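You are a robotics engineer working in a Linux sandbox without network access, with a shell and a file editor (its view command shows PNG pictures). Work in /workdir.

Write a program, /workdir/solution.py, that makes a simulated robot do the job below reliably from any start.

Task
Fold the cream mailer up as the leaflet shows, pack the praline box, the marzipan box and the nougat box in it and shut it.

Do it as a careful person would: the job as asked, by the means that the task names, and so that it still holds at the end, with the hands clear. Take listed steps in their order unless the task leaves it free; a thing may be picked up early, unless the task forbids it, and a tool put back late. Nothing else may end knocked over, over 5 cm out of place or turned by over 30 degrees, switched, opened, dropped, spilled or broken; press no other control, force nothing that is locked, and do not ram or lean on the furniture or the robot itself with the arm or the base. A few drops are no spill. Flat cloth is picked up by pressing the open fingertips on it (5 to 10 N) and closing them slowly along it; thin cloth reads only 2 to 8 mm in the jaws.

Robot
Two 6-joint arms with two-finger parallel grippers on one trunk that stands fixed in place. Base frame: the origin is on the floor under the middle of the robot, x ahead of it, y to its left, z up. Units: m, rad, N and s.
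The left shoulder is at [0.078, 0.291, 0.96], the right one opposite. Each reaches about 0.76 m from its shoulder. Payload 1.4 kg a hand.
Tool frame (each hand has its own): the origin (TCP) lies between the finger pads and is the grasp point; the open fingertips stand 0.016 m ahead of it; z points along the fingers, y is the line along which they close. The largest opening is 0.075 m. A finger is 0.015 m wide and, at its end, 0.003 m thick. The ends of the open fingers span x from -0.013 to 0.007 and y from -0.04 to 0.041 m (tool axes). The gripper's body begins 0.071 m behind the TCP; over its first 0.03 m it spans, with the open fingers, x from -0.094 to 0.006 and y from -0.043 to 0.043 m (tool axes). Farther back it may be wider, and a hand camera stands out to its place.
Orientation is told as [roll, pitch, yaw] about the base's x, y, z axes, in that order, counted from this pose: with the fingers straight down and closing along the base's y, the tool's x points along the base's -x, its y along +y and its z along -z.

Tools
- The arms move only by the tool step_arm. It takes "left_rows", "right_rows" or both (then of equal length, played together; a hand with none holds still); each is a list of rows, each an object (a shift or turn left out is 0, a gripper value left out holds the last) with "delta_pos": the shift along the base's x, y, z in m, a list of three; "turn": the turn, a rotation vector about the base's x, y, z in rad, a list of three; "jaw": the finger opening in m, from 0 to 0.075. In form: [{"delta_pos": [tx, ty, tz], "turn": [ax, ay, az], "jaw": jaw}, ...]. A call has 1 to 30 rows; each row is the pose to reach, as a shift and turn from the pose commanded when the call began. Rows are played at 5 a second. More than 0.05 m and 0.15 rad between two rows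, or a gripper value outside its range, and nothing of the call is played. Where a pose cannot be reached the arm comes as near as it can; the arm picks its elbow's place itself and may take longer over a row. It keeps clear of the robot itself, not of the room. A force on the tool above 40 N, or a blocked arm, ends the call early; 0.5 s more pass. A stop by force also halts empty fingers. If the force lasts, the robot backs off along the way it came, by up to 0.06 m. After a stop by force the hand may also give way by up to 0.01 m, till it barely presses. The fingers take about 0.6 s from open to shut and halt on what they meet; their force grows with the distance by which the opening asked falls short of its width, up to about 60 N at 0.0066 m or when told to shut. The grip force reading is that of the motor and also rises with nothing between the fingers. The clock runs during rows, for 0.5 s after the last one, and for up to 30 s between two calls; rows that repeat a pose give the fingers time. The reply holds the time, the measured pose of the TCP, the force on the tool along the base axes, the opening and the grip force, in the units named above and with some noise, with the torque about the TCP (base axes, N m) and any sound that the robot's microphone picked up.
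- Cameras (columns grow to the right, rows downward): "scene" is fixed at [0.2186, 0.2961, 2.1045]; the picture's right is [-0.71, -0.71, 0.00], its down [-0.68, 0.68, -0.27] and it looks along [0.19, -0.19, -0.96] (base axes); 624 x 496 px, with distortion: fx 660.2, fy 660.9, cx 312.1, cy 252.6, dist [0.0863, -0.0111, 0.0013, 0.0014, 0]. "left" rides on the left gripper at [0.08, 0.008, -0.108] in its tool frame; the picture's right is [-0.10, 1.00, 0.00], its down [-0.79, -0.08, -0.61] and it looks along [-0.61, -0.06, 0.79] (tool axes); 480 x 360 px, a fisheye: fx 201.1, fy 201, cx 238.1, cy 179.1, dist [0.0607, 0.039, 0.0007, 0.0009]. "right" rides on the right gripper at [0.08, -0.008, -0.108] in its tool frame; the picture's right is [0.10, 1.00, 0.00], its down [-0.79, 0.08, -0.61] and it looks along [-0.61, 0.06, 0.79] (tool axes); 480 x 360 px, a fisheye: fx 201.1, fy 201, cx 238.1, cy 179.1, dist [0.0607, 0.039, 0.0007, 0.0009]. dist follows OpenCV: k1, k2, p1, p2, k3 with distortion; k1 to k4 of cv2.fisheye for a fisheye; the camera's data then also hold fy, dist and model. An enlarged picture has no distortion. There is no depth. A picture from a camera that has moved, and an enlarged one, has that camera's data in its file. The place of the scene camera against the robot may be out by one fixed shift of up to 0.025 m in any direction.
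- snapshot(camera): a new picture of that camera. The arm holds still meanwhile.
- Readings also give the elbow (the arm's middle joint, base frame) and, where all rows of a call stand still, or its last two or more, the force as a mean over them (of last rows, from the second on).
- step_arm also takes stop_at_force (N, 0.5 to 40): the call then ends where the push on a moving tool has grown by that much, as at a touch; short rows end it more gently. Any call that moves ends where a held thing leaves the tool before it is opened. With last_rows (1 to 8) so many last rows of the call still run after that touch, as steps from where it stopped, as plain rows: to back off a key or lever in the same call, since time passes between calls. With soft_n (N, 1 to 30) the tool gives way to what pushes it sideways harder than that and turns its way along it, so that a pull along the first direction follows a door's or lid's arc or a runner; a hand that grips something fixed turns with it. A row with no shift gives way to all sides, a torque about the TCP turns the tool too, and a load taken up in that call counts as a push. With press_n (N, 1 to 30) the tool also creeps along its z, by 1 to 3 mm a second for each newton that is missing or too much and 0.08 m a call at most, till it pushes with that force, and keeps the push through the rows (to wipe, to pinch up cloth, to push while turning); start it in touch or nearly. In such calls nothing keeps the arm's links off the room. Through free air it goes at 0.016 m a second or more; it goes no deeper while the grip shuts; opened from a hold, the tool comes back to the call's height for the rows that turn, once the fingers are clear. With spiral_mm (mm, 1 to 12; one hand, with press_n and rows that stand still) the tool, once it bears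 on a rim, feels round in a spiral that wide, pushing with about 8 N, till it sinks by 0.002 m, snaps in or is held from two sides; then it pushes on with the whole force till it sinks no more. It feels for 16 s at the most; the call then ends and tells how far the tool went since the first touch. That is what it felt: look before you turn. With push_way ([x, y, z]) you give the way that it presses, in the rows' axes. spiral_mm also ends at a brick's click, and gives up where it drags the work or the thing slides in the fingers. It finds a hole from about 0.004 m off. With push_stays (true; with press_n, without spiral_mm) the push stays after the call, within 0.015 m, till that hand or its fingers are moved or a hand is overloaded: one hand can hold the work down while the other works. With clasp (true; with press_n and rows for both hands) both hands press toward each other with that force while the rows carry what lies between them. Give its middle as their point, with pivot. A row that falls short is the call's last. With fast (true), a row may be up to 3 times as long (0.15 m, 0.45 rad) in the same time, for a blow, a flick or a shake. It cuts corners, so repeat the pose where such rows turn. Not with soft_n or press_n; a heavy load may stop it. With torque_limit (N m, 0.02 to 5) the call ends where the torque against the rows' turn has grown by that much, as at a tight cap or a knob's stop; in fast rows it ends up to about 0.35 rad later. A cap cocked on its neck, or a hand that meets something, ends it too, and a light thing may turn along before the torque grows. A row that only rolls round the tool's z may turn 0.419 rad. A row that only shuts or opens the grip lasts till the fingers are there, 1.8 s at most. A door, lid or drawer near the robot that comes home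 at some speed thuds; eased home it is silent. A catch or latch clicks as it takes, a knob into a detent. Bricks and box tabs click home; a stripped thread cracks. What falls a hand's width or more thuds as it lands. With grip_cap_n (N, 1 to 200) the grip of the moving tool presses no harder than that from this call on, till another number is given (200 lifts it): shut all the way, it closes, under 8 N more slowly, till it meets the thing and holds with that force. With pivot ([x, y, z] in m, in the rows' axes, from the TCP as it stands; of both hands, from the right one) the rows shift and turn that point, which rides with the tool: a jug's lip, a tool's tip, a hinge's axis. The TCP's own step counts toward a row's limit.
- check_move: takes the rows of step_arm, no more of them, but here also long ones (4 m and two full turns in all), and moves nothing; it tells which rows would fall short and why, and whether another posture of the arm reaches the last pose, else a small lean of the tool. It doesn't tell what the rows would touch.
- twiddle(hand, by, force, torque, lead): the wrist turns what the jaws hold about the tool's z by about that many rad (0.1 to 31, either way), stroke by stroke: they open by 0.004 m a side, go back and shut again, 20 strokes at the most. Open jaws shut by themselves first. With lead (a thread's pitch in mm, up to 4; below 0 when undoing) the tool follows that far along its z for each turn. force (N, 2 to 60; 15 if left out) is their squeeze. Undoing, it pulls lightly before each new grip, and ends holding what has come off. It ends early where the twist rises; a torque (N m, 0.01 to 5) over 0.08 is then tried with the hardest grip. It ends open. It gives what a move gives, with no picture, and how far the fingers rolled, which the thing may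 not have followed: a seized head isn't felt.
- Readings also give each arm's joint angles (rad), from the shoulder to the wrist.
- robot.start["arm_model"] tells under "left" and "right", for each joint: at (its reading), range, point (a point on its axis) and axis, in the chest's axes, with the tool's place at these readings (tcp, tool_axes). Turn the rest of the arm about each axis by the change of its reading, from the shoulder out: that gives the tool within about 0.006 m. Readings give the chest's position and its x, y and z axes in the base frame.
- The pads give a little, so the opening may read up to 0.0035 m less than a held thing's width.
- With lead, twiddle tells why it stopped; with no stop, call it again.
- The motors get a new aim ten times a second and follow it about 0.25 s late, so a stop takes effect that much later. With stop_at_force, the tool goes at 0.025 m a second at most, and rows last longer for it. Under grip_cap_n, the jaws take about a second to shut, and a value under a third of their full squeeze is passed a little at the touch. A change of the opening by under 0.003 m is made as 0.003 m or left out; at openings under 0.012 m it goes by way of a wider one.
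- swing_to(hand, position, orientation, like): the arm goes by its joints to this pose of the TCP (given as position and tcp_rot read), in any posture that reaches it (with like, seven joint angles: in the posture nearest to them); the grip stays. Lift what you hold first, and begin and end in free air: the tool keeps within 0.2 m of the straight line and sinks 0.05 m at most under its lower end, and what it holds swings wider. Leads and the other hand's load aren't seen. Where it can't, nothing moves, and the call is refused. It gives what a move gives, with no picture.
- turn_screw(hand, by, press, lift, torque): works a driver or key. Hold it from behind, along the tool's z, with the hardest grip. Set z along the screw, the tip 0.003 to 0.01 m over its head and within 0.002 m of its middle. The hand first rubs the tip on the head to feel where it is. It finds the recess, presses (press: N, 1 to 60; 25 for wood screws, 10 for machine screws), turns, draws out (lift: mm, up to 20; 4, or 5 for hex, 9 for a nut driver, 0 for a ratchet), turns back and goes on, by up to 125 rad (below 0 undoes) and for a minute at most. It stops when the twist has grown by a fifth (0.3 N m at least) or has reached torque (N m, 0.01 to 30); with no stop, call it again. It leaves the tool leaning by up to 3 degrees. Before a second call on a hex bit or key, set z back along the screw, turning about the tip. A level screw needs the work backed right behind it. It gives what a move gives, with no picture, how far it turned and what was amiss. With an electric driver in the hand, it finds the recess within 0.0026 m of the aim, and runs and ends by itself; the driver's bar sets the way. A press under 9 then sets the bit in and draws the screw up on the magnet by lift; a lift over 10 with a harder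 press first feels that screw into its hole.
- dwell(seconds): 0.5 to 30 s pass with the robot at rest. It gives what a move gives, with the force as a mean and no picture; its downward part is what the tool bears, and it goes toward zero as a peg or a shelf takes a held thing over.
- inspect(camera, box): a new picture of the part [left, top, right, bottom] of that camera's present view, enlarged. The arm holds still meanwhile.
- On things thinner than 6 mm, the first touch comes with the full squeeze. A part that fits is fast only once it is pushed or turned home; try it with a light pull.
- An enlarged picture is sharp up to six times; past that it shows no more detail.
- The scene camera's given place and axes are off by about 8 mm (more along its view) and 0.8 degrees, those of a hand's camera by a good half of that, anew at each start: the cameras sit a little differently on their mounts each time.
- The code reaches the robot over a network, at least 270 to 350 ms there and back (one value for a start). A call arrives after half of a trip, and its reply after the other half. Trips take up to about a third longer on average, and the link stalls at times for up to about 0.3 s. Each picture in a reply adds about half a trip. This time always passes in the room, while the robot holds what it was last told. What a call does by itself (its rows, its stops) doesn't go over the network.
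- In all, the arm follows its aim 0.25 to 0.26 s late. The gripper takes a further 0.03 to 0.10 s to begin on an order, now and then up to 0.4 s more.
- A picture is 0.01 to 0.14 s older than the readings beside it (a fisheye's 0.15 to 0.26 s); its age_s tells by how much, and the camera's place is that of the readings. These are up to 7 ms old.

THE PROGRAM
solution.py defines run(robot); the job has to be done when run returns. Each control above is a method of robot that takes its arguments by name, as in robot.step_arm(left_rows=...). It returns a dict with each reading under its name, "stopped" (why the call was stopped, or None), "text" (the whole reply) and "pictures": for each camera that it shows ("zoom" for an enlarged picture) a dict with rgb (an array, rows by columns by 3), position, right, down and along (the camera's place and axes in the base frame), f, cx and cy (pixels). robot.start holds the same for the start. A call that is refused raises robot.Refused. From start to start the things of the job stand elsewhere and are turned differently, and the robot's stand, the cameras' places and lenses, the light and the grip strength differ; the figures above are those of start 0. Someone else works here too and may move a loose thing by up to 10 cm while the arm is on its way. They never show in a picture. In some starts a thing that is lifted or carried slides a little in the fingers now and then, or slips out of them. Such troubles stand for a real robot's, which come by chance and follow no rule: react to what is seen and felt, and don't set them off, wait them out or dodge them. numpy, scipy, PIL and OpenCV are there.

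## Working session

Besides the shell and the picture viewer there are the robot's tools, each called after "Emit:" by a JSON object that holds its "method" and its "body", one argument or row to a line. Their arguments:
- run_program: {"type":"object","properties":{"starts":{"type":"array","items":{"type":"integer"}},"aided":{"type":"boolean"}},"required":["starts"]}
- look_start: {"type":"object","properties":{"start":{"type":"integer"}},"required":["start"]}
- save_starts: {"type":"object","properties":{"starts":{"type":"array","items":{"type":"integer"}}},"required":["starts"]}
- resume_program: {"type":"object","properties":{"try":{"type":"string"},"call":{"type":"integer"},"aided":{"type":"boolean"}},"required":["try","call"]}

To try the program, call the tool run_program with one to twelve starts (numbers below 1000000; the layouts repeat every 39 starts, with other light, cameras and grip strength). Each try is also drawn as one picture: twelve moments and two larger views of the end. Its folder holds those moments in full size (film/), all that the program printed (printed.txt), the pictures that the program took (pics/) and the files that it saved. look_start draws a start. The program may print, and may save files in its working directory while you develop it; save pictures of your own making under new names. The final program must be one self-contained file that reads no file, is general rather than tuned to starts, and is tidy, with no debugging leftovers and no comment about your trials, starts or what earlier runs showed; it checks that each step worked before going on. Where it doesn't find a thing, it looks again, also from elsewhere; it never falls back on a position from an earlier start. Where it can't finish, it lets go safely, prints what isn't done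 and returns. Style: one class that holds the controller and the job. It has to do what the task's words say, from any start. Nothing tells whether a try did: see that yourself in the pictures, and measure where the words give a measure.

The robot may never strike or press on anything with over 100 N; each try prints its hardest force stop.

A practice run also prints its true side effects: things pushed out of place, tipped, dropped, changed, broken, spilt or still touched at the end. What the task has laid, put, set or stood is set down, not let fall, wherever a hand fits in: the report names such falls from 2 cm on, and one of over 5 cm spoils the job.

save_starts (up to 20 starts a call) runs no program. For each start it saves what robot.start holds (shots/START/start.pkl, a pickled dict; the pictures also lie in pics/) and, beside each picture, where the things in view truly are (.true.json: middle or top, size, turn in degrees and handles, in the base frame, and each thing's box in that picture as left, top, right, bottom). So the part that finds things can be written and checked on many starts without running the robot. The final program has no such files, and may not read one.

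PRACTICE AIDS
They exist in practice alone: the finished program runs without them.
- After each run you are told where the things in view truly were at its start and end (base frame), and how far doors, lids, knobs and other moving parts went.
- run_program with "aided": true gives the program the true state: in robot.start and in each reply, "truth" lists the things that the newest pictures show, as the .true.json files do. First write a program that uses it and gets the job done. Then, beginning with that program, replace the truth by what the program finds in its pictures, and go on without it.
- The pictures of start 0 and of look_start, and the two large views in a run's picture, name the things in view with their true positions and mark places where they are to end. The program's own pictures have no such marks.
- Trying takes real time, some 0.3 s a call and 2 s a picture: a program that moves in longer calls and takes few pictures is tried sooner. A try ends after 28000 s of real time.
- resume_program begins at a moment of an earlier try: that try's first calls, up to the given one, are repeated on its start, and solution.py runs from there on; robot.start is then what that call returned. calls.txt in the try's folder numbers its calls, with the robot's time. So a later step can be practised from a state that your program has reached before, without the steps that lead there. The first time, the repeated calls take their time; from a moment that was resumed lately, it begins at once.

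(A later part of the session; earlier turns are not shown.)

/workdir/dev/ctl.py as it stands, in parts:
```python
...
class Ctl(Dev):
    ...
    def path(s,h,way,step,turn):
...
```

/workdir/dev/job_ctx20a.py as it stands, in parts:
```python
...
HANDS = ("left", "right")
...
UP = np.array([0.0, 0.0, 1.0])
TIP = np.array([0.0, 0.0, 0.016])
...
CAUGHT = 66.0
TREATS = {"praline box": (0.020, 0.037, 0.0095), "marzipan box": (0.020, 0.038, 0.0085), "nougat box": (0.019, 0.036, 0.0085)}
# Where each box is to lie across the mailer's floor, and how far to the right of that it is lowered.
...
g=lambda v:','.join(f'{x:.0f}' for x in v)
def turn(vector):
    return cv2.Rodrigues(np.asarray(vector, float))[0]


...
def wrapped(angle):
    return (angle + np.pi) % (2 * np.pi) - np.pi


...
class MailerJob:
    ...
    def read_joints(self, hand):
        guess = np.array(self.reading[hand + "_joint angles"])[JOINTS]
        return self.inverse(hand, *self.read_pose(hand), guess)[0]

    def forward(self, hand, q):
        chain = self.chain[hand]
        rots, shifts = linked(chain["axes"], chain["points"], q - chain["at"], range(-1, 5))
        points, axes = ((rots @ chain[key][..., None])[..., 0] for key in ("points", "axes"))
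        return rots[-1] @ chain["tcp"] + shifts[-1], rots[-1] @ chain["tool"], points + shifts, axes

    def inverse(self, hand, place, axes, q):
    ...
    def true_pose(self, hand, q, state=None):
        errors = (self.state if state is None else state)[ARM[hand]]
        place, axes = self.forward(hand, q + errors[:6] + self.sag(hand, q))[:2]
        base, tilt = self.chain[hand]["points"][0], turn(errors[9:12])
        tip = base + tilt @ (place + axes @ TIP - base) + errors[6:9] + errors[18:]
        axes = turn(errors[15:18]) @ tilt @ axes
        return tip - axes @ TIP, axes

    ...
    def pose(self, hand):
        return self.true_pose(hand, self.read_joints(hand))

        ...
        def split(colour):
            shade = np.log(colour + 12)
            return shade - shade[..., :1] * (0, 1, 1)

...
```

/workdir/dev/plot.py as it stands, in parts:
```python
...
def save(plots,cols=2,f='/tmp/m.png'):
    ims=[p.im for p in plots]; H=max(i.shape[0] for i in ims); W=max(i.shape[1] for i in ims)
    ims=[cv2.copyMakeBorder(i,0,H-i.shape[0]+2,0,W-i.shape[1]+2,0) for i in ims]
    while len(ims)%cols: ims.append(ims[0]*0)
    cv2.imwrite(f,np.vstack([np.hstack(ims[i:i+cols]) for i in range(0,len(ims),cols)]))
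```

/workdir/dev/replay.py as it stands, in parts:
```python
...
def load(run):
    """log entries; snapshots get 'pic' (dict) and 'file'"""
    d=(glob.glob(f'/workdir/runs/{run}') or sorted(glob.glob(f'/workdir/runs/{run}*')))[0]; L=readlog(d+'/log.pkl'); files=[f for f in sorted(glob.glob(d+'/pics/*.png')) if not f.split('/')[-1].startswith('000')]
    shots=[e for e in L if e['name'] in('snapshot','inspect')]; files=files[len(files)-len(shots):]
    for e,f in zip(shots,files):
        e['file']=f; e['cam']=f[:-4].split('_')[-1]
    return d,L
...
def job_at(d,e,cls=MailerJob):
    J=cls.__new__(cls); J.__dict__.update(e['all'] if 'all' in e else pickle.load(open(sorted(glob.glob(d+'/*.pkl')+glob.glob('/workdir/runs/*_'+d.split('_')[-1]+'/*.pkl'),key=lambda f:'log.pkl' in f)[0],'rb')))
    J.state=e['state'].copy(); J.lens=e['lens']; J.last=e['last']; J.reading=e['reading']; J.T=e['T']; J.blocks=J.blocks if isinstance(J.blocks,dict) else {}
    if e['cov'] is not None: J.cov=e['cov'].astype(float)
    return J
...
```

```bash
cd /workdir; export OMP_NUM_THREADS=1; cat > /tmp/p1.py <<'EOF'
import sys; sys.path.insert(0,'/workdir/dev')
from replay import *
import glob
for run in sorted(glob.glob('/workdir/runs/069_start*')):
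    d,L=load(run.split('/')[-1]); prev=None
    for e in L:
        if not e['tag'].startswith('packing') or e['name']!='step_arm': continue
        J=job_at(d,e,X); J.reading=dict(J.reading,**e['reply']); J.__dict__.update({k:e['all'][k] for k in('blocks','carried')})
        name=e['tag'][12:]
        p,R=J.pose('right'); tip=p+R@TIP; pd,Rd=J.true_pose('right',e['last']['right']['q']); want=pd+Rd@TIP
        if want[2]<0.775 and name in J.blocks and not J.carried and np.linalg.norm(want[:2]-J.blocks[name][0][:2])<0.04 and J.reading['right_width']>0.05:
            c,y,h=J.blocks[name]; t=e['T'][name]; F=turn(UP*y); err=(c-np.array(t['centre']))@F*1000
            print(run[-7:],e['call'],name[:3],'at',g(c*1000),'est-true',g(err),f"{np.degrees(wrapped(2*(y-np.radians(t['yaw'])))/2):.0f}",'want',g((want-c)@F*1000),'e',g((tip-want)@F*1000),f"w{J.reading['right_width']*1000:.0f}",'ft',g(J.reading['right_ft_force']),'STOP' if e['reply']['stopped'] else '')
EOF
python3 /tmp/p1.py | awk '{k=$1" "$3; if(k!=p) n=0; n++; p=k; if(n<=7) print}' | cut -c1-130 | head -120
```

```text
start12 262 pra at 621,-84,739 est-true -0,3,0 -1 want -0,6,28 e 0,1,1 w59 ft -5,-2,1 
start12 263 pra at 621,-84,739 est-true -0,3,0 -1 want -0,6,28 e 1,0,-0 w59 ft -2,-1,0 
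start12 264 pra at 621,-84,739 est-true -0,3,0 -1 want -0,0,-2 e 1,1,-1 w59 ft -5,-2,0 
start12 265 pra at 621,-84,739 est-true -0,4,0 -1 want -0,0,-26 e 5,-7,20 w59 ft 0,1,7 
start12 266 pra at 619,-84,741 est-true -0,4,2 -1 want -0,0,-2 e 2,-4,-3 w59 ft 4,2,-0 
start12 267 pra at 619,-84,741 est-true -0,4,2 -1 want -0,0,-2 e -1,1,-2 w59 ft 7,3,-2 
start12 268 pra at 619,-84,741 est-true -0,4,2 -1 want -0,0,-2 e -2,3,-3 w59 ft 2,2,-0 
start12 293 mar at 603,-161,738 est-true -1,4,0 -0 want -0,5,30 e -1,-0,0 w59 ft -1,-0,1 
start12 294 mar at 603,-161,738 est-true -1,4,0 -0 want -0,0,-1 e 1,1,1 w59 ft -3,-1,1 
start12 295 mar at 603,-161,738 est-true -1,4,0 -0 want -0,0,-25 e 3,-3,19 w59 ft -4,-1,7 
start12 296 mar at 602,-161,739 est-true -2,5,1 -0 want -0,0,-1 e 1,-1,-2 w59 ft 4,1,-1 
start12 297 mar at 602,-161,739 est-true -2,5,1 -0 want -0,0,-1 e 1,-0,1 w59 ft 3,1,-1 
start12 322 mar at 605,-157,739 est-true -1,4,1 -0 want -0,5,30 e -1,-0,1 w59 ft -1,1,1 
start12 323 mar at 605,-157,739 est-true -1,4,1 -0 want -0,5,30 e -1,0,-3 w59 ft 0,1,0 
start12 374 nou at 587,-239,738 est-true -3,2,0 -1 want -0,5,30 e -2,1,-1 w57 ft -1,0,1 
start12 375 nou at 587,-239,738 est-true -3,2,0 -1 want -0,5,30 e -1,-1,-0 w57 ft -2,0,1 
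start12 376 nou at 587,-239,738 est-true -3,2,0 -1 want -0,0,-1 e 0,-1,-0 w57 ft -3,-1,1 
start12 377 nou at 587,-239,738 est-true -3,2,0 -1 want -0,0,-25 e 2,-6,18 w57 ft -4,-1,7 
start12 378 nou at 587,-239,739 est-true -3,3,1 -1 want -0,0,-1 e 2,-5,2 w57 ft 4,0,-1 
start12 379 nou at 587,-239,739 est-true -3,3,1 -1 want -0,0,-1 e 0,-1,2 w57 ft 3,2,-0 
start12 380 nou at 587,-239,739 est-true -3,3,1 -1 want -0,0,-1 e 0,2,-0 w57 ft -2,-0,-1 
start15 304 pra at 522,-52,739 est-true -12,5,0 -1 want -3,-6,28 e -1,1,-1 w59 ft -1,0,1 
start15 305 pra at 522,-52,739 est-true -12,5,0 -1 want -3,-6,28 e -1,1,-1 w59 ft 0,-0,1 
start15 306 pra at 522,-52,739 est-true -12,5,0 -1 want -3,-6,28 e 1,1,-2 w59 ft 2,0,0 
start15 307 pra at 522,-52,739 est-true -12,5,0 -1 want -3,-6,28 e 0,1,-2 w59 ft 2,-0,0 
start15 308 pra at 522,-52,739 est-true -12,5,0 -1 want -0,0,-2 e -1,-1,4 w59 ft -2,-1,2 
start15 309 pra at 522,-52,739 est-true -12,5,0 -1 want -0,0,-26 e -1,-1,24 w59 ft -3,-3,8 
start15 310 pra at 521,-50,737 est-true -11,7,-2 -1 want -0,0,-2 e -1,-3,7 w59 ft 4,0,-1 
start15 336 mar at 462,-100,738 est-true -11,9,0 -0 want -0,5,30 e 0,-0,1 w59 ft 0,1,1 
start15 337 mar at 462,-100,738 est-true -11,9,0 -0 want -0,0,-1 e -1,-1,-1 w59 ft -1,-0,0 
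start15 338 mar at 462,-100,738 est-true -11,8,0 -0 want -0,0,-25 e -2,-1,17 w59 ft -3,-0,10 
start15 339 mar at 463,-101,737 est-true -11,7,-1 -0 want -0,0,-1 e -1,-1,0 w59 ft -2,0,-1 
start15 340 mar at 463,-101,737 est-true -11,7,-1 -0 want -0,0,-1 e 0,-1,0 w59 ft 1,1,-2 
start15 364 nou at 403,-153,738 est-true -13,8,0 -1 want -0,5,30 e -0,0,1 w57 ft 0,0,1 
start15 365 nou at 403,-153,738 est-true -13,8,0 -1 want -0,0,-1 e -1,-0,-1 w57 ft -1,1,1 
start15 366 nou at 403,-153,738 est-true -13,8,0 -1 want -0,0,-25 e -0,-0,17 w57 ft -5,-1,15 
start15 367 nou at 404,-154,737 est-true -13,7,-1 -1 want -0,0,-1 e -1,-1,-2 w57 ft -0,1,-2 
start15 368 nou at 404,-154,737 est-true -13,7,-1 -1 want -0,0,-1 e 1,-1,1 w57 ft 1,0,-2 
start15 369 nou at 404,-154,737 est-true -13,7,-1 -1 want -0,0,-1 e 1,-1,2 w57 ft 2,2,-1 
start19 268 pra at 549,-406,739 est-true 3,2,0 0 want 0,5,29 e 1,2,-2 w59 ft 2,0,1 
start19 269 pra at 549,-406,739 est-true 3,2,0 0 want 0,5,29 e 2,1,-3 w59 ft -3,1,0 
start19 270 pra at 549,-406,739 est-true 3,2,0 0 want 0,5,29 e -0,-1,1 w59 ft -3,0,0 
start19 271 pra at 549,-406,739 est-true 3,2,0 0 want 0,0,-2 e -5,-7,7 w59 ft -1,0,0 
start19 272 pra at 549,-406,739 est-true 3,2,0 0 want 0,0,-2 e -5,-6,6 w69 ft -1,-0,1 
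start19 289 pra at 549,-407,739 est-true 3,3,0 0 want 0,5,29 e 3,4,-4 w59 ft -2,0,1 
start19 290 pra at 549,-407,739 est-true 3,3,0 0 want 0,5,29 e 2,1,-3 w59 ft -2,1,1 
start33 297 pra at 460,-233,739 est-true 1,0,0 1 want 0,5,29 e 1,0,-0 w59 ft 0,1,2 
start33 298 pra at 460,-233,739 est-true 1,0,0 1 want 0,0,-1 e 0,0,0 w59 ft -1,-0,1 
start33 299 pra at 460,-233,739 est-true 1,0,0 1 want 0,0,-25 e -1,-6,18 w59 ft -6,-2,13 
start33 300 pra at 460,-233,739 est-true 1,0,0 1 want 0,0,-1 e 1,-1,-2 w59 ft 0,-1,-2 
start33 301 pra at 460,-233,739 est-true 1,0,0 1 want 0,0,-1 e -1,-4,4 w59 ft 2,0,-1 
start33 302 pra at 460,-233,739 est-true 1,0,0 1 want 0,0,-1 e -1,-2,3 w59 ft 1,0,-1 
start33 327 mar at 498,-303,738 est-true -1,1,0 0 want 0,5,30 e 2,-0,1 w59 ft 0,-0,1 
start33 328 mar at 498,-303,738 est-true -1,1,0 0 want 0,5,30 e 2,0,-2 w59 ft -1,0,1 
start33 329 mar at 498,-303,738 est-true -1,1,0 0 want 0,5,30 e 1,1,-2 w59 ft -1,0,-0 
start33 330 mar at 498,-303,738 est-true -1,1,0 0 want 0,5,30 e 0,1,-2 w59 ft -3,1,1 
start33 331 mar at 498,-303,738 est-true -1,1,0 0 want 0,-0,-0 e -5,-3,4 w59 ft -2,-0,2 
start33 332 mar at 498,-303,738 est-true -1,1,0 0 want 0,-0,-24 e -6,-5,19 w59 ft -4,-0,10 
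start33 333 mar at 497,-304,739 est-true -1,2,1 0 want 0,-0,-1 e -4,-1,2 w59 ft 0,-0,-2 
start33 360 nou at 537,-371,738 est-true -1,-0,0 1 want 0,5,30 e 1,-1,1 w57 ft -0,0,1 
start33 361 nou at 537,-371,738 est-true -1,-0,0 1 want 0,5,30 e 1,-1,-1 w57 ft 1,1,2 
start33 362 nou at 537,-371,738 est-true -1,-0,0 1 want 0,5,30 e 1,0,-2 w57 ft -2,1,0 
start33 363 nou at 537,-371,738 est-true -1,-0,0 1 want 0,5,30 e 1,1,-2 w57 ft -3,1,-1 
start33 364 nou at 537,-371,738 est-true -1,-0,0 1 want 0,-0,-0 e -5,1,3 w57 ft -2,-0,1 
start33 365 nou at 537,-371,738 est-true -1,-0,0 1 want 0,-0,-24 e -6,-1,19 w57 ft -3,-1,8 
start33 366 nou at 536,-372,740 est-true -1,1,2 1 want 0,-0,-0 e -3,3,-1 w57 ft 0,0,-2 
start37 250 pra at 346,-240,739 est-true 26,9,0 -2 want 0,5,29 e 0,1,-0 w59 ft 0,-1,1 
start37 251 pra at 346,-240,739 est-true 26,9,0 -2 want 0,0,-2 e -1,1,12 w59 ft -7,-2,20 
start37 252 pra at 346,-240,739 est-true 32,12,0 -2 want 0,0,-2 e -1,-1,12 w68 ft -7,-2,18 
start37 269 pra at 381,-252,739 est-true -5,9,0 0 want 4,5,28 e 0,1,-1 w59 ft 0,0,1 
start37 270 pra at 381,-252,739 est-true -5,9,0 0 want 0,0,-2 e -2,-2,7 w59 ft -6,-2,13 
start37 271 pra at 381,-252,739 est-true 31,30,0 2 want 0,0,-26 e -37,-23,34 w58 ft -1,-1,10 
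start37 272 pra at 380,-254,741 est-true 25,26,2 1 want 0,0,-2 e -9,-6,7 w59 ft 3,1,-1 
_start5 298 pra at 367,-309,739 est-true -1,-5,0 -1 want -0,5,29 e 1,0,0 w59 ft -0,-1,1 
_start5 299 pra at 367,-309,739 est-true -1,-5,0 -1 want -0,-0,-1 e -0,0,-0 w59 ft 0,-1,1 
_start5 300 pra at 367,-309,739 est-true -2,-5,0 -1 want -0,-0,-25 e 0,1,17 w59 ft -11,-3,34 
_start5 301 pra at 367,-309,739 est-true -2,-5,-0 -1 want -0,-0,-1 e 0,-1,-0 w59 ft -1,-0,-1 
_start5 326 mar at 335,-237,738 est-true -1,-5,0 0 want 0,5,30 e -1,1,-0 w59 ft -0,0,2 
_start5 327 mar at 335,-237,738 est-true -1,-5,0 0 want 0,-0,-0 e 1,-0,-1 w59 ft 0,-0,-0 
_start5 328 mar at 335,-237,738 est-true -1,-5,0 0 want 0,-0,-24 e 1,-1,21 w59 ft -1,0,5 STOP
_start5 331 mar at 335,-237,738 est-true -1,-5,0 0 want 1,-2,-3 e 0,-0,0 w69 ft -0,-1,-0 
_start5 348 mar at 335,-238,738 est-true -1,-4,0 0 want 0,5,30 e 2,3,-1 w59 ft -0,-1,2 
_start5 349 mar at 335,-238,738 est-true -1,-4,0 0 want 0,5,30 e 1,2,-2 w59 ft 1,-0,-0 
_start5 350 mar at 335,-238,738 est-true -1,-4,0 0 want 0,5,30 e 1,2,-2 w59 ft 0,-0,-1 
_start5 381 nou at 301,-165,738 est-true 1,-5,0 0 want -2,4,30 e -0,2,-0 w66 ft 1,-0,1 
_start5 382 nou at 301,-165,738 est-true 1,-5,0 0 want -2,4,30 e 0,2,-2 w66 ft 0,-0,2 
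_start5 383 nou at 301,-165,738 est-true 1,-5,0 0 want -2,4,30 e -0,-1,-1 w66 ft 0,0,-0 
_start5 384 nou at 301,-165,738 est-true 1,-5,0 0 want 0,-0,-0 e -1,-0,2 w66 ft 1,-1,2 
_start5 385 nou at 301,-165,738 est-true 1,-4,0 0 want 0,-0,-24 e -0,-1,21 w66 ft -1,0,3 STOP
_start5 388 nou at 301,-165,738 est-true 1,-4,0 0 want -0,-2,-3 e -0,0,-0 w75 ft -0,-1,1 
_start5 405 nou at 302,-166,738 est-true 0,-4,0 0 want -2,4,30 e -0,0,-0 w66 ft -0,-0,2 
_start7 254 pra at 542,-206,739 est-true 7,-3,0 1 want 0,5,29 e -0,1,-0 w59 ft -0,0,1 
_start7 255 pra at 542,-206,739 est-true 7,-3,0 1 want 0,0,-2 e 0,1,-0 w59 ft -1,0,2 
_start7 256 pra at 542,-206,739 est-true 7,-3,0 1 want 0,0,-26 e 1,1,20 w59 ft -4,-0,10 
_start7 257 pra at 541,-205,741 est-true 7,-2,2 1 want 0,0,-2 e -0,3,-3 w59 ft 0,-1,-2 
_start7 258 pra at 541,-205,741 est-true 7,-2,2 1 want 0,0,-2 e 4,-0,5 w59 ft 5,2,-2 
_start7 259 pra at 541,-205,741 est-true 7,-2,2 1 want 0,0,-2 e 2,-1,3 w59 ft -2,-1,-0 
_start7 284 mar at 478,-249,738 est-true 8,-4,0 1 want 0,5,30 e -1,2,-1 w59 ft -0,0,0 
_start7 285 mar at 478,-249,738 est-true 8,-4,0 1 want 0,5,30 e 0,-0,-2 w59 ft 1,2,0 
_start7 286 mar at 478,-249,738 est-true 8,-4,0 1 want 0,5,30 e -2,1,-3 w59 ft -1,-0,1 
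_start7 287 mar at 478,-249,738 est-true 8,-4,0 1 want 0,5,30 e -2,1,-3 w59 ft -2,-1,-0 
_start7 288 mar at 478,-249,738 est-true 8,-4,0 1 want 0,0,-1 e 4,1,7 w59 ft -0,-1,1 
_start7 289 mar at 478,-249,738 est-true 7,-3,0 1 want 0,0,-25 e 4,0,20 w59 ft -3,1,9 
_start7 290 mar at 476,-248,740 est-true 7,-2,2 1 want 0,0,-1 e 7,-1,9 w59 ft -1,-1,-2 
_start7 317 nou at 412,-294,738 est-true 5,-5,0 -0 want 0,5,30 e 0,-0,-1 w57 ft -0,1,1 
_start7 318 nou at 412,-294,738 est-true 5,-5,0 -0 want 0,0,-1 e -0,0,0 w57 ft -0,0,2 
_start7 319 nou at 412,-294,738 est-true 5,-5,0 -0 want 0,0,-25 e 1,0,19 w57 ft -7,-1,19 
_start7 320 nou at 411,-294,740 est-true 5,-4,2 -0 want 0,0,-1 e 0,-0,-0 w57 ft 0,-0,-2 
```

```bash
cd /workdir; export OMP_NUM_THREADS=1; python3 dev/log.py 069_start5 305 315 r q n | cut -c1-200;  python3 dev/log.py 069_start33 306 316 r q n | cut -c1-200; python3 - <<'EOF'
import sys; sys.path.insert(0,'/workdir/dev')
from replay import *
d,L=load('069_start37')
for e in L:
    if 240<=e['call']<=253: print(e['call'],e['name'],e['reply'].get('clock'),[ (n[:3],g(np.array(e['T'][n]['centre'])*1000),e['T'][n]['yaw']) for n in TREATS], 'pra' if any(t['name']=='praline box' for t in e['reply'].get('truth',[])) else '')
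d,L=load('069_start5')
for e in L:
    if 306<=e['call']<=314: print(e['call'],g(e['all']['trim']['right']*1000),repr(e['reply'].get('text','')[-150:]))
EOF
```

```text
305  r=-34,-5,111 e=0,-1,2 F=-1,1,-2 ft=-3,3,0 w=40 q=94,92,104,79,186,80 d=-4,11,-8,-17,-10,-9  
307  r=-36,-4,109 e=-1,-0,0 F=0,-0,1 ft=1,-2,0 w=40 q=95,92,105,78,186,81 d=1,-13,11,-6,7,9  
308  r=-36,-2,70 e=2,-1,1 F=-1,1,-3 ft=0,1,-1 w=40 q=94,97,111,67,186,81 d=-1,20,-9,-1,4,5  
309  r=-38,0,31 e=2,-2,-5 F=-1,1,-1 ft=-3,3,-0 w=40 q=94,107,108,62,186,81 d=-4,7,-7,-15,2,1  
310  r=-42,4,33 e=-1,1,-3 F=0,0,0 ft=3,-3,1 w=40 q=94,107,109,59,186,81 d=-3,-3,-1,-6,2,1  
311  r=-39,2,30 e=1,-0,-6 F=1,-0,2 ft=2,-2,1 w=40 q=94,107,110,59,186,81 d=-3,-12,-5,2,2,-1  
312  r=-39,2,30 e=2,-0,-6 F=1,-1,4 ft=0,-0,2 w=40 q=94,107,109,60,186,81 d=-2,-23,-5,6,1,-2  
313  r=-45,6,33 e=-3,2,19 F=-1,1,-2 ft=-4,3,-0 w=40 q=94,107,109,57,186,81 d=-3,16,-18,-7,-1,-7  
314  r=-35,-3,121 e=-1,0,12 F=1,-1,3 ft=-0,-0,1 w=45 q=94,90,105,79,186,81 d=2,-24,-3,2,5,6  
315  r=38,8,181 e=-0,-1,-2 F=1,-0,3 ft=3,-1,0 w=75 q=74,85,88,117,155,66 d=-4,-11,-16,15,-7,-6  
306  r=-34,-5,110 e=1,-1,-0 F=-1,1,-2 ft=4,-3,-0 w=40 q=94,95,99,83,182,93 d=5,14,1,-8,4,3  
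308  r=-32,-3,107 e=3,0,-3 F=0,-1,2 ft=6,-4,-0 w=40 q=94,94,100,83,182,93 d=9,-16,3,-8,6,5  
309  r=-39,-3,73 e=-1,-2,3 F=-1,1,-3 ft=-1,-1,0 w=40 q=95,99,104,72,182,93 d=2,19,-3,-9,4,2  
310  r=-38,-1,31 e=3,-3,-6 F=-1,1,-1 ft=-3,2,-0 w=40 q=94,108,105,65,183,93 d=-2,9,-5,-16,2,-2  
311  r=-40,2,32 e=0,-0,-5 F=-0,0,0 ft=-5,4,0 w=40 q=94,108,105,64,182,93 d=-2,-1,-8,-7,-0,-6  
312  r=-41,2,34 e=-1,-0,-2 F=0,0,1 ft=2,-1,1 w=40 q=94,108,104,64,182,93 d=-3,-8,-3,-7,-1,-10  
313  r=-41,2,34 e=-0,0,-2 F=1,-0,2 ft=1,-0,1 w=40 q=94,108,104,65,183,93 d=-4,-18,6,-9,-3,-7  
314  r=-48,8,34 e=-6,4,19 F=-1,1,-2 ft=-4,2,-1 w=40 q=94,109,104,60,183,93 d=-6,16,-9,-11,-6,-6  
315  r=-37,-1,122 e=-3,3,12 F=1,-1,4 ft=0,0,2 w=46 q=94,92,99,82,182,92 d=0,-23,-7,7,-2,2  
316  r=37,10,182 e=-2,1,-1 F=1,-0,3 ft=3,-3,0 w=75 q=75,83,90,113,157,79 d=-8,-12,-17,18,-11,-10  
240 step_arm 801.0 [('pra', '344,-233,739', -21.0), ('mar', '417,-261,738', -21.0), ('nou', '490,-289,738', -21.0)] pra
241 step_arm 805.5 [('pra', '344,-233,739', -21.0), ('mar', '417,-261,738', -21.0), ('nou', '490,-289,738', -21.0)] pra
242 step_arm 806.7 [('pra', '344,-233,739', -21.0), ('mar', '417,-261,738', -21.0), ('nou', '490,-289,738', -21.0)] pra
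243 snapshot None [('pra', '344,-233,739', -21.0), ('mar', '417,-261,738', -21.0), ('nou', '490,-289,738', -21.0)] pra
244 snapshot None [('pra', '344,-233,739', -21.0), ('mar', '417,-261,738', -21.0), ('nou', '490,-289,738', -21.0)] pra
245 step_arm 809.6 [('pra', '344,-233,739', -21.0), ('mar', '417,-261,738', -21.0), ('nou', '490,-289,738', -21.0)] pra
246 step_arm 813.1 [('pra', '344,-233,739', -21.0), ('mar', '417,-261,738', -21.0), ('nou', '490,-289,738', -21.0)] pra
247 snapshot None [('pra', '344,-233,739', -21.0), ('mar', '417,-261,738', -21.0), ('nou', '490,-289,738', -21.0)] pra
248 step_arm 818.9 [('pra', '344,-233,739', -21.0), ('mar', '417,-261,738', -21.0), ('nou', '490,-289,738', -21.0)] pra
249 snapshot None [('pra', '344,-233,739', -21.0), ('mar', '417,-261,738', -21.0), ('nou', '490,-289,738', -21.0)] pra
250 step_arm 823.2 [('pra', '373,-242,739', -21.0), ('mar', '417,-261,738', -21.0), ('nou', '490,-289,738', -21.0)] pra
251 step_arm 825.8 [('pra', '374,-242,739', -21.0), ('mar', '417,-261,738', -21.0), ('nou', '490,-289,738', -21.0)] pra
252 step_arm 827.7 [('pra', '380,-242,739', -21.0), ('mar', '417,-261,738', -21.0), ('nou', '490,-289,738', -21.0)] pra
253 step_arm 829.9 [('pra', '380,-242,739', -21.0), ('mar', '417,-261,738', -21.0), ('nou', '490,-289,738', -21.0)] pra
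306 -0,-0,0,0,0,-0 'taken'
307 -0,-0,0,0,0,-0 "ow a turn about the tool's z of: [1.222, -0.873]\nchest position: [0.0001, 0.0, 0.9599]\nchest axes: [[1.0, 0.0, 0.0], [0.0, 1.0, 0.0], [0.0, 0.0, 1.0]]"
308 -2,-3,5,-1,-0,2 "ow a turn about the tool's z of: [1.222, -0.524]\nchest position: [0.0001, 0.0, 0.9599]\nchest axes: [[1.0, 0.0, 0.0], [0.0, 1.0, 0.0], [0.0, 0.0, 1.0]]"
309 -2,10,-14,4,-1,2 "ow a turn about the tool's z of: [1.222, -2.967]\nchest position: [0.0001, 0.0, 0.9599]\nchest axes: [[1.0, 0.0, 0.0], [0.0, 1.0, 0.0], [0.0, 0.0, 1.0]]"
310 -3,-2,-5,-10,-2,1 "ow a turn about the tool's z of: [1.222, -0.873]\nchest position: [0.0001, 0.0, 0.9599]\nchest axes: [[1.0, 0.0, 0.0], [0.0, 1.0, 0.0], [0.0, 0.0, 1.0]]"
311 -2,-12,1,-1,-2,1 "ow a turn about the tool's z of: [1.222, -0.698]\nchest position: [0.0001, 0.0, 0.9599]\nchest axes: [[1.0, 0.0, 0.0], [0.0, 1.0, 0.0], [0.0, 0.0, 1.0]]"
312 -2,-22,-2,7,-2,-1 "ow a turn about the tool's z of: [1.222, -0.698]\nchest position: [0.0001, 0.0, 0.9599]\nchest axes: [[1.0, 0.0, 0.0], [0.0, 1.0, 0.0], [0.0, 0.0, 1.0]]"
313 -1,-33,-3,10,-3,-3 "ow a turn about the tool's z of: [1.222, -0.873]\nchest position: [0.0001, 0.0, 0.9599]\nchest axes: [[1.0, 0.0, 0.0], [0.0, 1.0, 0.0], [0.0, 0.0, 1.0]]"
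314 -1,-33,-3,10,-3,-3 "ow a turn about the tool's z of: [1.222, -1.047]\nchest position: [0.0001, 0.0, 0.9599]\nchest axes: [[1.0, 0.0, 0.0], [0.0, 1.0, 0.0], [0.0, 0.0, 1.0]]"
```

```bash
cd /workdir; export OMP_NUM_THREADS=1; cat > dev/fdata.py <<'EOF'
import sys; sys.path.insert(0,'/workdir/dev')
from replay import *
import glob
out=[]
for run in sorted(glob.glob(f'/workdir/runs/{sys.argv[1]}_start*')):
    d,L=load(run.split('/')[-1]); J=job_at(d,L[0],X)
    for e in L:
        if e['name']!='step_arm': continue
        J.reading=dict(J.reading,**e['reply']); A=e['all']; J.state=e['state']
        for h in HANDS:
            q=J.read_joints(h); qs=J.inverse(h,*e['sent'][h],q)[0]; r=e['last'][h]
            p,R,pts,hin=J.forward(h,q)
            out.append(dict(run=run.split('_')[-1],call=e['call'],hand=h,q=q,qs=qs,want=r['q'],way=r['way'],load=r['load'],trim=A['trim'][h],lag=A['lag'][h].copy(),tag=e['tag'],held=h in A['held'],stop=e['reply']['stopped'],tip=p+R@TIP,clock=e['reply']['clock'],
               lever=np.cross(hin,p-pts),grav=np.cross(hin,p+R@(-0.03,0,-0.12)-pts)[:,2],ft=np.array(J.reading[h+'_ft_force']),carried=A['carried']))
pickle.dump(out,open('/tmp/fdata.pkl','wb')); print(len(out))
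EOF
python3 dev/fdata.py 069; cat > /tmp/f1.py <<'EOF'
import pickle,numpy as np
np.set_printoptions(precision=1,suppress=True,linewidth=170)
D=pickle.load(open('/tmp/fdata.pkl','rb'))
by={}
for e in D: by.setdefault((e['run'],e['hand']),[]).append(e)
rows=[]
for k,v in by.items():
    for a,b in zip(v,v[1:]):
        if b['held'] or a['held'] or b['stop'] or np.abs(b['load']).max()>0 or np.abs(a['load']).max()>0 or b['tip'][2]<0.745: continue
        if np.abs(b['qs']-a['qs']).max()<1e-4: continue
        corr=np.abs(b['want']-a['want']).max()<2e-3
        for j in range(6): rows.append((list(by).index(k),j,corr,(b['qs']-b['q'])[j]*1000,(b['q']-a['q'])[j]*1000,b['way'][j],b['grav'][j],(b['want']-b['q'])[j]*1000,(b['want']-a['want'])[j]*1000))
R=np.array(rows,float); np.save('/tmp/R.npy',R)
for j in range(6):
    r=R[R[:,1]==j]
    for name,m in (('corr moved+',(r[:,2]==1)&(r[:,4]>3)),('corr moved-',(r[:,2]==1)&(r[:,4]<-3)),('move+',(r[:,2]==0)&(r[:,5]==1)&(r[:,8]>20)),('move-',(r[:,2]==0)&(r[:,5]==-1)&(r[:,8]<-20))):
        x=r[m]; 
        if len(x)<5: continue
        c=np.polyfit(np.abs(x[:,6]),x[:,3],1) if j else (0,0)
        print(j,name,len(x),'d pct',np.percentile(x[:,3],(5,25,50,75,95)),'slope/grav',np.array(c),'short',np.percentile(x[:,7],(5,50,95)))
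EOF
python3 /tmp/f1.py
```

```text
6582
0 corr moved+ 12 d pct [-1.7  1.5  4.2  5.5  6.1] slope/grav [0 0] short [-4.1 -2.   0.4]
0 corr moved- 14 d pct [-4.8 -3.9 -1.2 -0.3  1.4] slope/grav [0 0] short [-0.1  2.1  4.5]
0 move+ 621 d pct [1.6 3.5 4.8 5.9 7.8] slope/grav [0 0] short [-3.2 -0.   3.3]
0 move- 535 d pct [-7.6 -5.8 -4.6 -3.6 -1.8] slope/grav [0 0] short [-2.8  0.   3.1]
1 corr moved+ 29 d pct [-2.8  3.   8.2 13.6 15.7] slope/grav [-4.2  8.5] short [-11.6  -5.4   3.7]
1 corr moved- 18 d pct [-26.5 -20.9 -15.4  -0.8   9.9] slope/grav [-107.6   37.5] short [-7.6  0.  19.9]
1 move+ 680 d pct [ 5.2  9.  12.  14.7 19.9] slope/grav [25.7  1.9] short [-7.2 -0.5  8.3]
1 move- 596 d pct [-23.4 -17.3 -14.3 -11.4  -6.5] slope/grav [-42.9   0.2] short [-8.5 -0.7  6.6]
2 corr moved+ 47 d pct [-12.6  -1.8   4.4   8.7  19.1] slope/grav [-82.5  23.6] short [-17.3  -3.1  14.9]
2 corr moved- 63 d pct [-19.3 -11.3  -7.   -0.8  13.6] slope/grav [-25.   -0.2] short [-7.5  3.4 13.7]
2 move+ 651 d pct [-2.2  4.4  7.3 10.2 15.1] slope/grav [8.9 5. ] short [-9.7 -0.4  9. ]
2 move- 617 d pct [-21.7 -13.   -9.7  -6.5   1.1] slope/grav [-25.3  -3.4] short [-10.3  -0.   13.7]
3 corr moved+ 62 d pct [-15.6  -3.8   0.7   6.4  18.2] slope/grav [290.5  -7.1] short [-15.   -1.7  10.3]
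3 corr moved- 75 d pct [-15.5 -10.1  -5.9  -0.8  18.4] slope/grav [161.   -9.2] short [-3.3  6.1 23.8]
3 move+ 551 d pct [-1.1  4.   7.5 10.3 15.9] slope/grav [33.   6.4] short [-9.7 -0.3  8.1]
3 move- 739 d pct [-18.6 -12.8  -8.8  -5.1   0.6] slope/grav [-37.   -7.7] short [-12.5  -0.5   9.3]
4 corr moved+ 31 d pct [-4.3  3.1  4.8  7.6 10.2] slope/grav [211.2   1.2] short [-10.4  -3.    1.9]
4 corr moved- 21 d pct [-13.1 -11.   -3.6  -1.5   3.2] slope/grav [-306.    -1.2] short [-2.5  2.7  5.7]
4 move+ 528 d pct [ 3.2  6.   8.1 10.1 13.3] slope/grav [8.6 7.9] short [-5.2 -0.5  5.4]
4 move- 534 d pct [-15.6 -12.6 -10.3  -8.3  -5.4] slope/grav [-132.2   -7.5] short [-5.3 -0.2  4.9]
5 corr moved+ 37 d pct [-2.4  2.4  5.6  7.5 10.4] slope/grav [-58.8   5. ] short [-10.   -3.7   2.1]
5 corr moved- 35 d pct [-7.6 -5.6 -2.5  3.3 12.3] slope/grav [372.6  -2.7] short [-2.5  3.7 10.7]
5 move+ 624 d pct [ 2.4  5.4  7.4  9.7 13. ] slope/grav [10.6  7.6] short [-5.   0.   6.2]
5 move- 583 d pct [-12.3  -9.5  -7.4  -5.2  -2.3] slope/grav [155.6  -8.2] short [-5.7  0.1  5.8]
```

```bash
cd /workdir && wc -l dev/job.py && grep -n "def \|^class " dev/job.py
```

```text
2508 dev/job.py
81:def turn(vector):
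85:def linked(axes, points, angles, parents):
97:def turn_of(matrix):
101:def unit(vector):
105:def wrapped(angle):
109:def sind(angle):
113:def cosd(angle):
117:def make_panels():
119:    def whole(half):
146:def outer_edge(name):
154:def raster(outlines, holes=()):
162:def look_up(table, uv, *index):
168:def covered(mask, uv, *index):
172:def make_hand():
188:def make_edges():
205:def make_cuboid():
244:def project(view, points):
263:def sample(image, pixels):
269:class Setback(Exception):
273:class MailerJob:
274:    def __init__(self, robot):
296:    def learn_arm(self, hand):
310:    def read_pose(self, hand):
314:    def read_joints(self, hand):
318:    def forward(self, hand, q):
324:    def inverse(self, hand, place, axes, q):
336:    def sag(self, hand, q):
341:    def true_pose(self, hand, q, state=None):
349:    def joints_for(self, hand, place, axes, guess):
359:    def pose(self, hand):
362:    def resync(self, hand):
367:    def anchor(self, hand):
375:    def plan(self, hand, aims, pace):
406:    def reach(self, hand, place, axes, guess):
416:    def leverage(self, hand, row):
421:    def give(self, hand, row):
426:    def command(self, hand, row):
432:    def force(self, hand):
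439:    def move(self, ways, pace=30, trimmed=False, cap=200):
451:    def travel(self, ways):
462:    def correct(self, hand, firm=None):
472:    def steer(self, hand, aims, chunk=3, pace=8, within=2.0, tries=3, trimmed=False, cap=200):
485:    def cut_up(self, orders):
496:    def play(self, orders, cap):
528:    def harmless(self, stop):
537:    def fold(self, name):
540:    def set_folds(self, folds):
544:    def basis(self):
547:    def world(self, point):
550:    def local(self, point):
554:    def attitude(heading=0.0, lean_u=0.0, lean_v=0.0):
559:    def aim(self, point, axes=None, jaw=None, force=(0, 0, 0), torque=(0, 0, 0), at=(0, 0, 16), **more):
573:    def frames(self, state=None):
580:    def make_view(self, camera, picture):
592:    def unhidden(self, view):
608:    def snap(self, camera):
611:    def camera_pose(self, view, state):
617:    def seat_camera(self, hand, views):
630:        def seated(change):
633:        def pixels(change, points):
654:    def edge_points(self, rots, shifts, eye, pick=slice(None)):
666:    def crossings(rots, shifts, eye, points):
674:    def edges_in_sight(self, view, state, every=1):
692:    def pixel_values(image, pixels, *index):
696:    def match_edges(self, view, state, reach):
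719:    def edge_maps(view, spread):
730:    def support(self, views, state, moves=np.zeros((1, 2))):
740:    def search(self, views):
744:        def around(k, step):
769:    def sweep(self, views):
785:    def edge_system(self, view, state, match):
801:    def camera_twists(self, view, state):
806:    def loosen(self, shift, yaw, folds=np.zeros(len(NAMES))):
810:    def track(self, views, reaches=(4, 3, 2, 2), start=None):
836:    def top_view(self, view, height, pitch):
846:    def tints(self, view):
848:        def split(colour):
859:    def off_blank(self, points):
863:    def find_table_edge(self, views):
875:    def find_leaflet(self, view):
893:    def treat_evidence(self, view, name):
895:        def above(value, limit, width):
909:    def search_treat(self, view, name, height):
932:    def outline_maps(view):
941:    def fit_treat(self, view, name, centre, yaw):
963:    def which_treat(view, centre, yaw, expected):
976:    def search_blank(self, view, near=None):
1005:    def scene(self, folds, place=None, tip=("front", 0.0)):
1015:    def body(self, hand, q, jaw):
1023:    def sent_body(self, hand, aim):
1028:    def obstacle(self, hand):
1031:    def room(self, points, scene, touch, other, least=-np.inf):
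1051:    def slack(self, hand, q):
1057:    def own_room(self, hand, q):
1065:    def rehearse(self, hand, aims, other=None, least=0.0):
1087:    def insist(self, plan, *given):
1098:    def go_to(self, hand, aim):
1100:        def detours(axes):
1134:    def get_to(self, hand, aim):
1143:    def vantage(self, hand, target, far, ahead, aside, spin=0):
1154:    def park(self, hand, first=0):
1165:    def survey(self):
1191:    def lookout(x, y, lean):
1194:    def overview(self):
1207:    def calibrate(self, hand):
1227:    def take_bearings(self, view):
1240:    def apart(first, second):
1244:    def locate(self, views, thorough=False, least=0.3):
1278:    def led(self):
1282:    def free(self):
1285:    def glance(self, hand):
1291:    def look(self):
1302:    def spot_treats(self, view):
1322:    def find_treat(self, name):
1332:    def course(self, *stops, step=8):
1342:    def at_rest(self, path):
1352:    def effort(self, name, aim, folds, rests, press):
1366:    def grasp(spot, into, side):
1371:    def pinches(self, name):
1390:    def on_panel(name, grasp, scene, jaw=0.0, back=0.0, **more):
1396:    def find_hold(self, hand, bodies, scenes, spots, force):
1418:    def press(self, hand, aim):
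1423:    def landing(aim):
1428:    def let_go(self, *hands):
1433:    def plan_grip(self, hand, name, start, scenes, bodies):
1446:    def clear_of(name):
1450:    def pinch(self, hand, name, grasp):
1459:    def gripping(self, hand):
1462:    def check_pinch(self, hand):
1466:    def holding(self, hand, scene, press=0.0, **more):
1469:    def lead(self, hand, path, press=0.0, stay=0, heave=lambda folds: 0.0):
1482:    def sprung(self):
1486:    def relax(self, hand):
1489:    def tow(self, hand, goal):
1497:    def release(self, hand):
1503:    def leeway(self, places):
1514:    def suppose(self, places, plan):
1527:    def places_near(self, x, y, yaw, inset=0.07):
1534:    def flat_places(self):
1541:    def arrange(self, plan, places, within=np.inf):
1558:    def bring(self, goal):
1572:    def route(self, goal):
1589:    def plan_slide(self, places):
1621:    def slide(self, places, force=8.0):
1637:    def leant(self, hand, point):
1645:    def by_flap(self, name, axes, far, height, jaw=28, force=(0, 0), aside=0.0, **more):
1652:    def lift_by_edge(self, hand, name, axes, push):
1654:        def at(angle, force=(0, 0), gap=0.0, rows=1):
1669:    def push_over(self, name, axes, first, last, aside=0.0):
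1674:        def at(angle, gap, pushing):
1688:    def bodies(self, hand, aims, other=None):
1693:    def wing_axes(self, aims_for, leans):
1707:    def plan_wing(self):
1716:    def raise_wing(self):
1736:    def plan_back(self):
1753:    def bear_down(self, hand):
1763:    def raise_back(self):
1782:    def plan_crease(self, grasp):
1793:    def crease_front(self):
1795:        def plan(start):
1804:        def plan_from_here():
1825:    def plan_push(self):
1841:    def push_aims(self, grasp, angle):
1845:    def farthest(self, hand, name, grasp, first):
1849:    def push_front(self):
1874:    def thread(self, hand, station, keys, ways):
1888:        def blocked(i, first, second):
1909:    def touching(self, name, spot, axes, scene, gap=0.0, force=0.0, back=0.0, **more):
1918:    def swayed(self, name, angle):
1925:    def plan_swing(self, hand, name, last):
1932:        def station(angle, axes):
1940:    def push_spot(self, hand, name):
1946:    def swing_aims(self, hand, name, turning, last):
1952:        def at(angle, gap=0.0, share=0.0, back=0.0, sway=last):
1962:    def swing_flap(self, hand, name, last):
1974:    def roll_aims(self, side, along, lean_v, under):
1982:        def axes(lean):
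2013:    def plan_roll(self, hand, other=None):
2026:    def roll_side(self, hand):
2053:    def find_top(self, hand, u, v, scenes, bodies, inset=0.0):
2067:    def press_top(self, hand, aim, force):
2074:    def plan_side(self, hand, start):
2089:    def loose_ears(self, side):
2092:    def joints_at(self, hand, aim):
2095:    def take_front(self, side):
2097:        def plan():
2109:    def rolled(self, side):
2112:    def press_side(self, hand):
2123:    def latch(self, folds):
2134:    def loose_flaps(self, hand):
2138:    def plan_flaps(self, hand):
2143:        def plan(held, lid):
2161:    def fold_flaps(self, hand):
2172:    def box_places(self):
2175:    def corner_aims(self, u, heading, lean_u):
2181:        def at(lid, tuck, gap=0.0, back=0.0, share=0.0, **more):
2199:    def lid_aims(self, spot, axes, first):
2201:        def at(lid, gap=0.0, force=0.0, **more):
2208:    def plan_press(self, hand, first, other, least=-np.inf):
2217:    def plan_shut(self):
2234:    def shut(self):
2257:    def hold_shut(self, hand, home):
2266:    def press_lid(self):
2280:    def pick_aims(self, name, way):
2290:    def place_aims(self, name, way, lean, pitch):
2299:    def plan_pick(self, name):
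2309:    def plan_place(self, name, way):
2322:    def pack(self, name):
2342:    def note_packed(self, name):
2346:    def feel_under(self, name, way, eye):
2360:    def look_inside(self, name):
2378:    def tints_at(self, view, points):
2385:    def carry(self, name, way, leans):
2419:    def check_grip(self, name):
2425:    def height_of(self, name):
2430:    def next_step(self):
2458:    def let_go_of_all(self):
2472:    def work(self):
2495:    def do(self):
```

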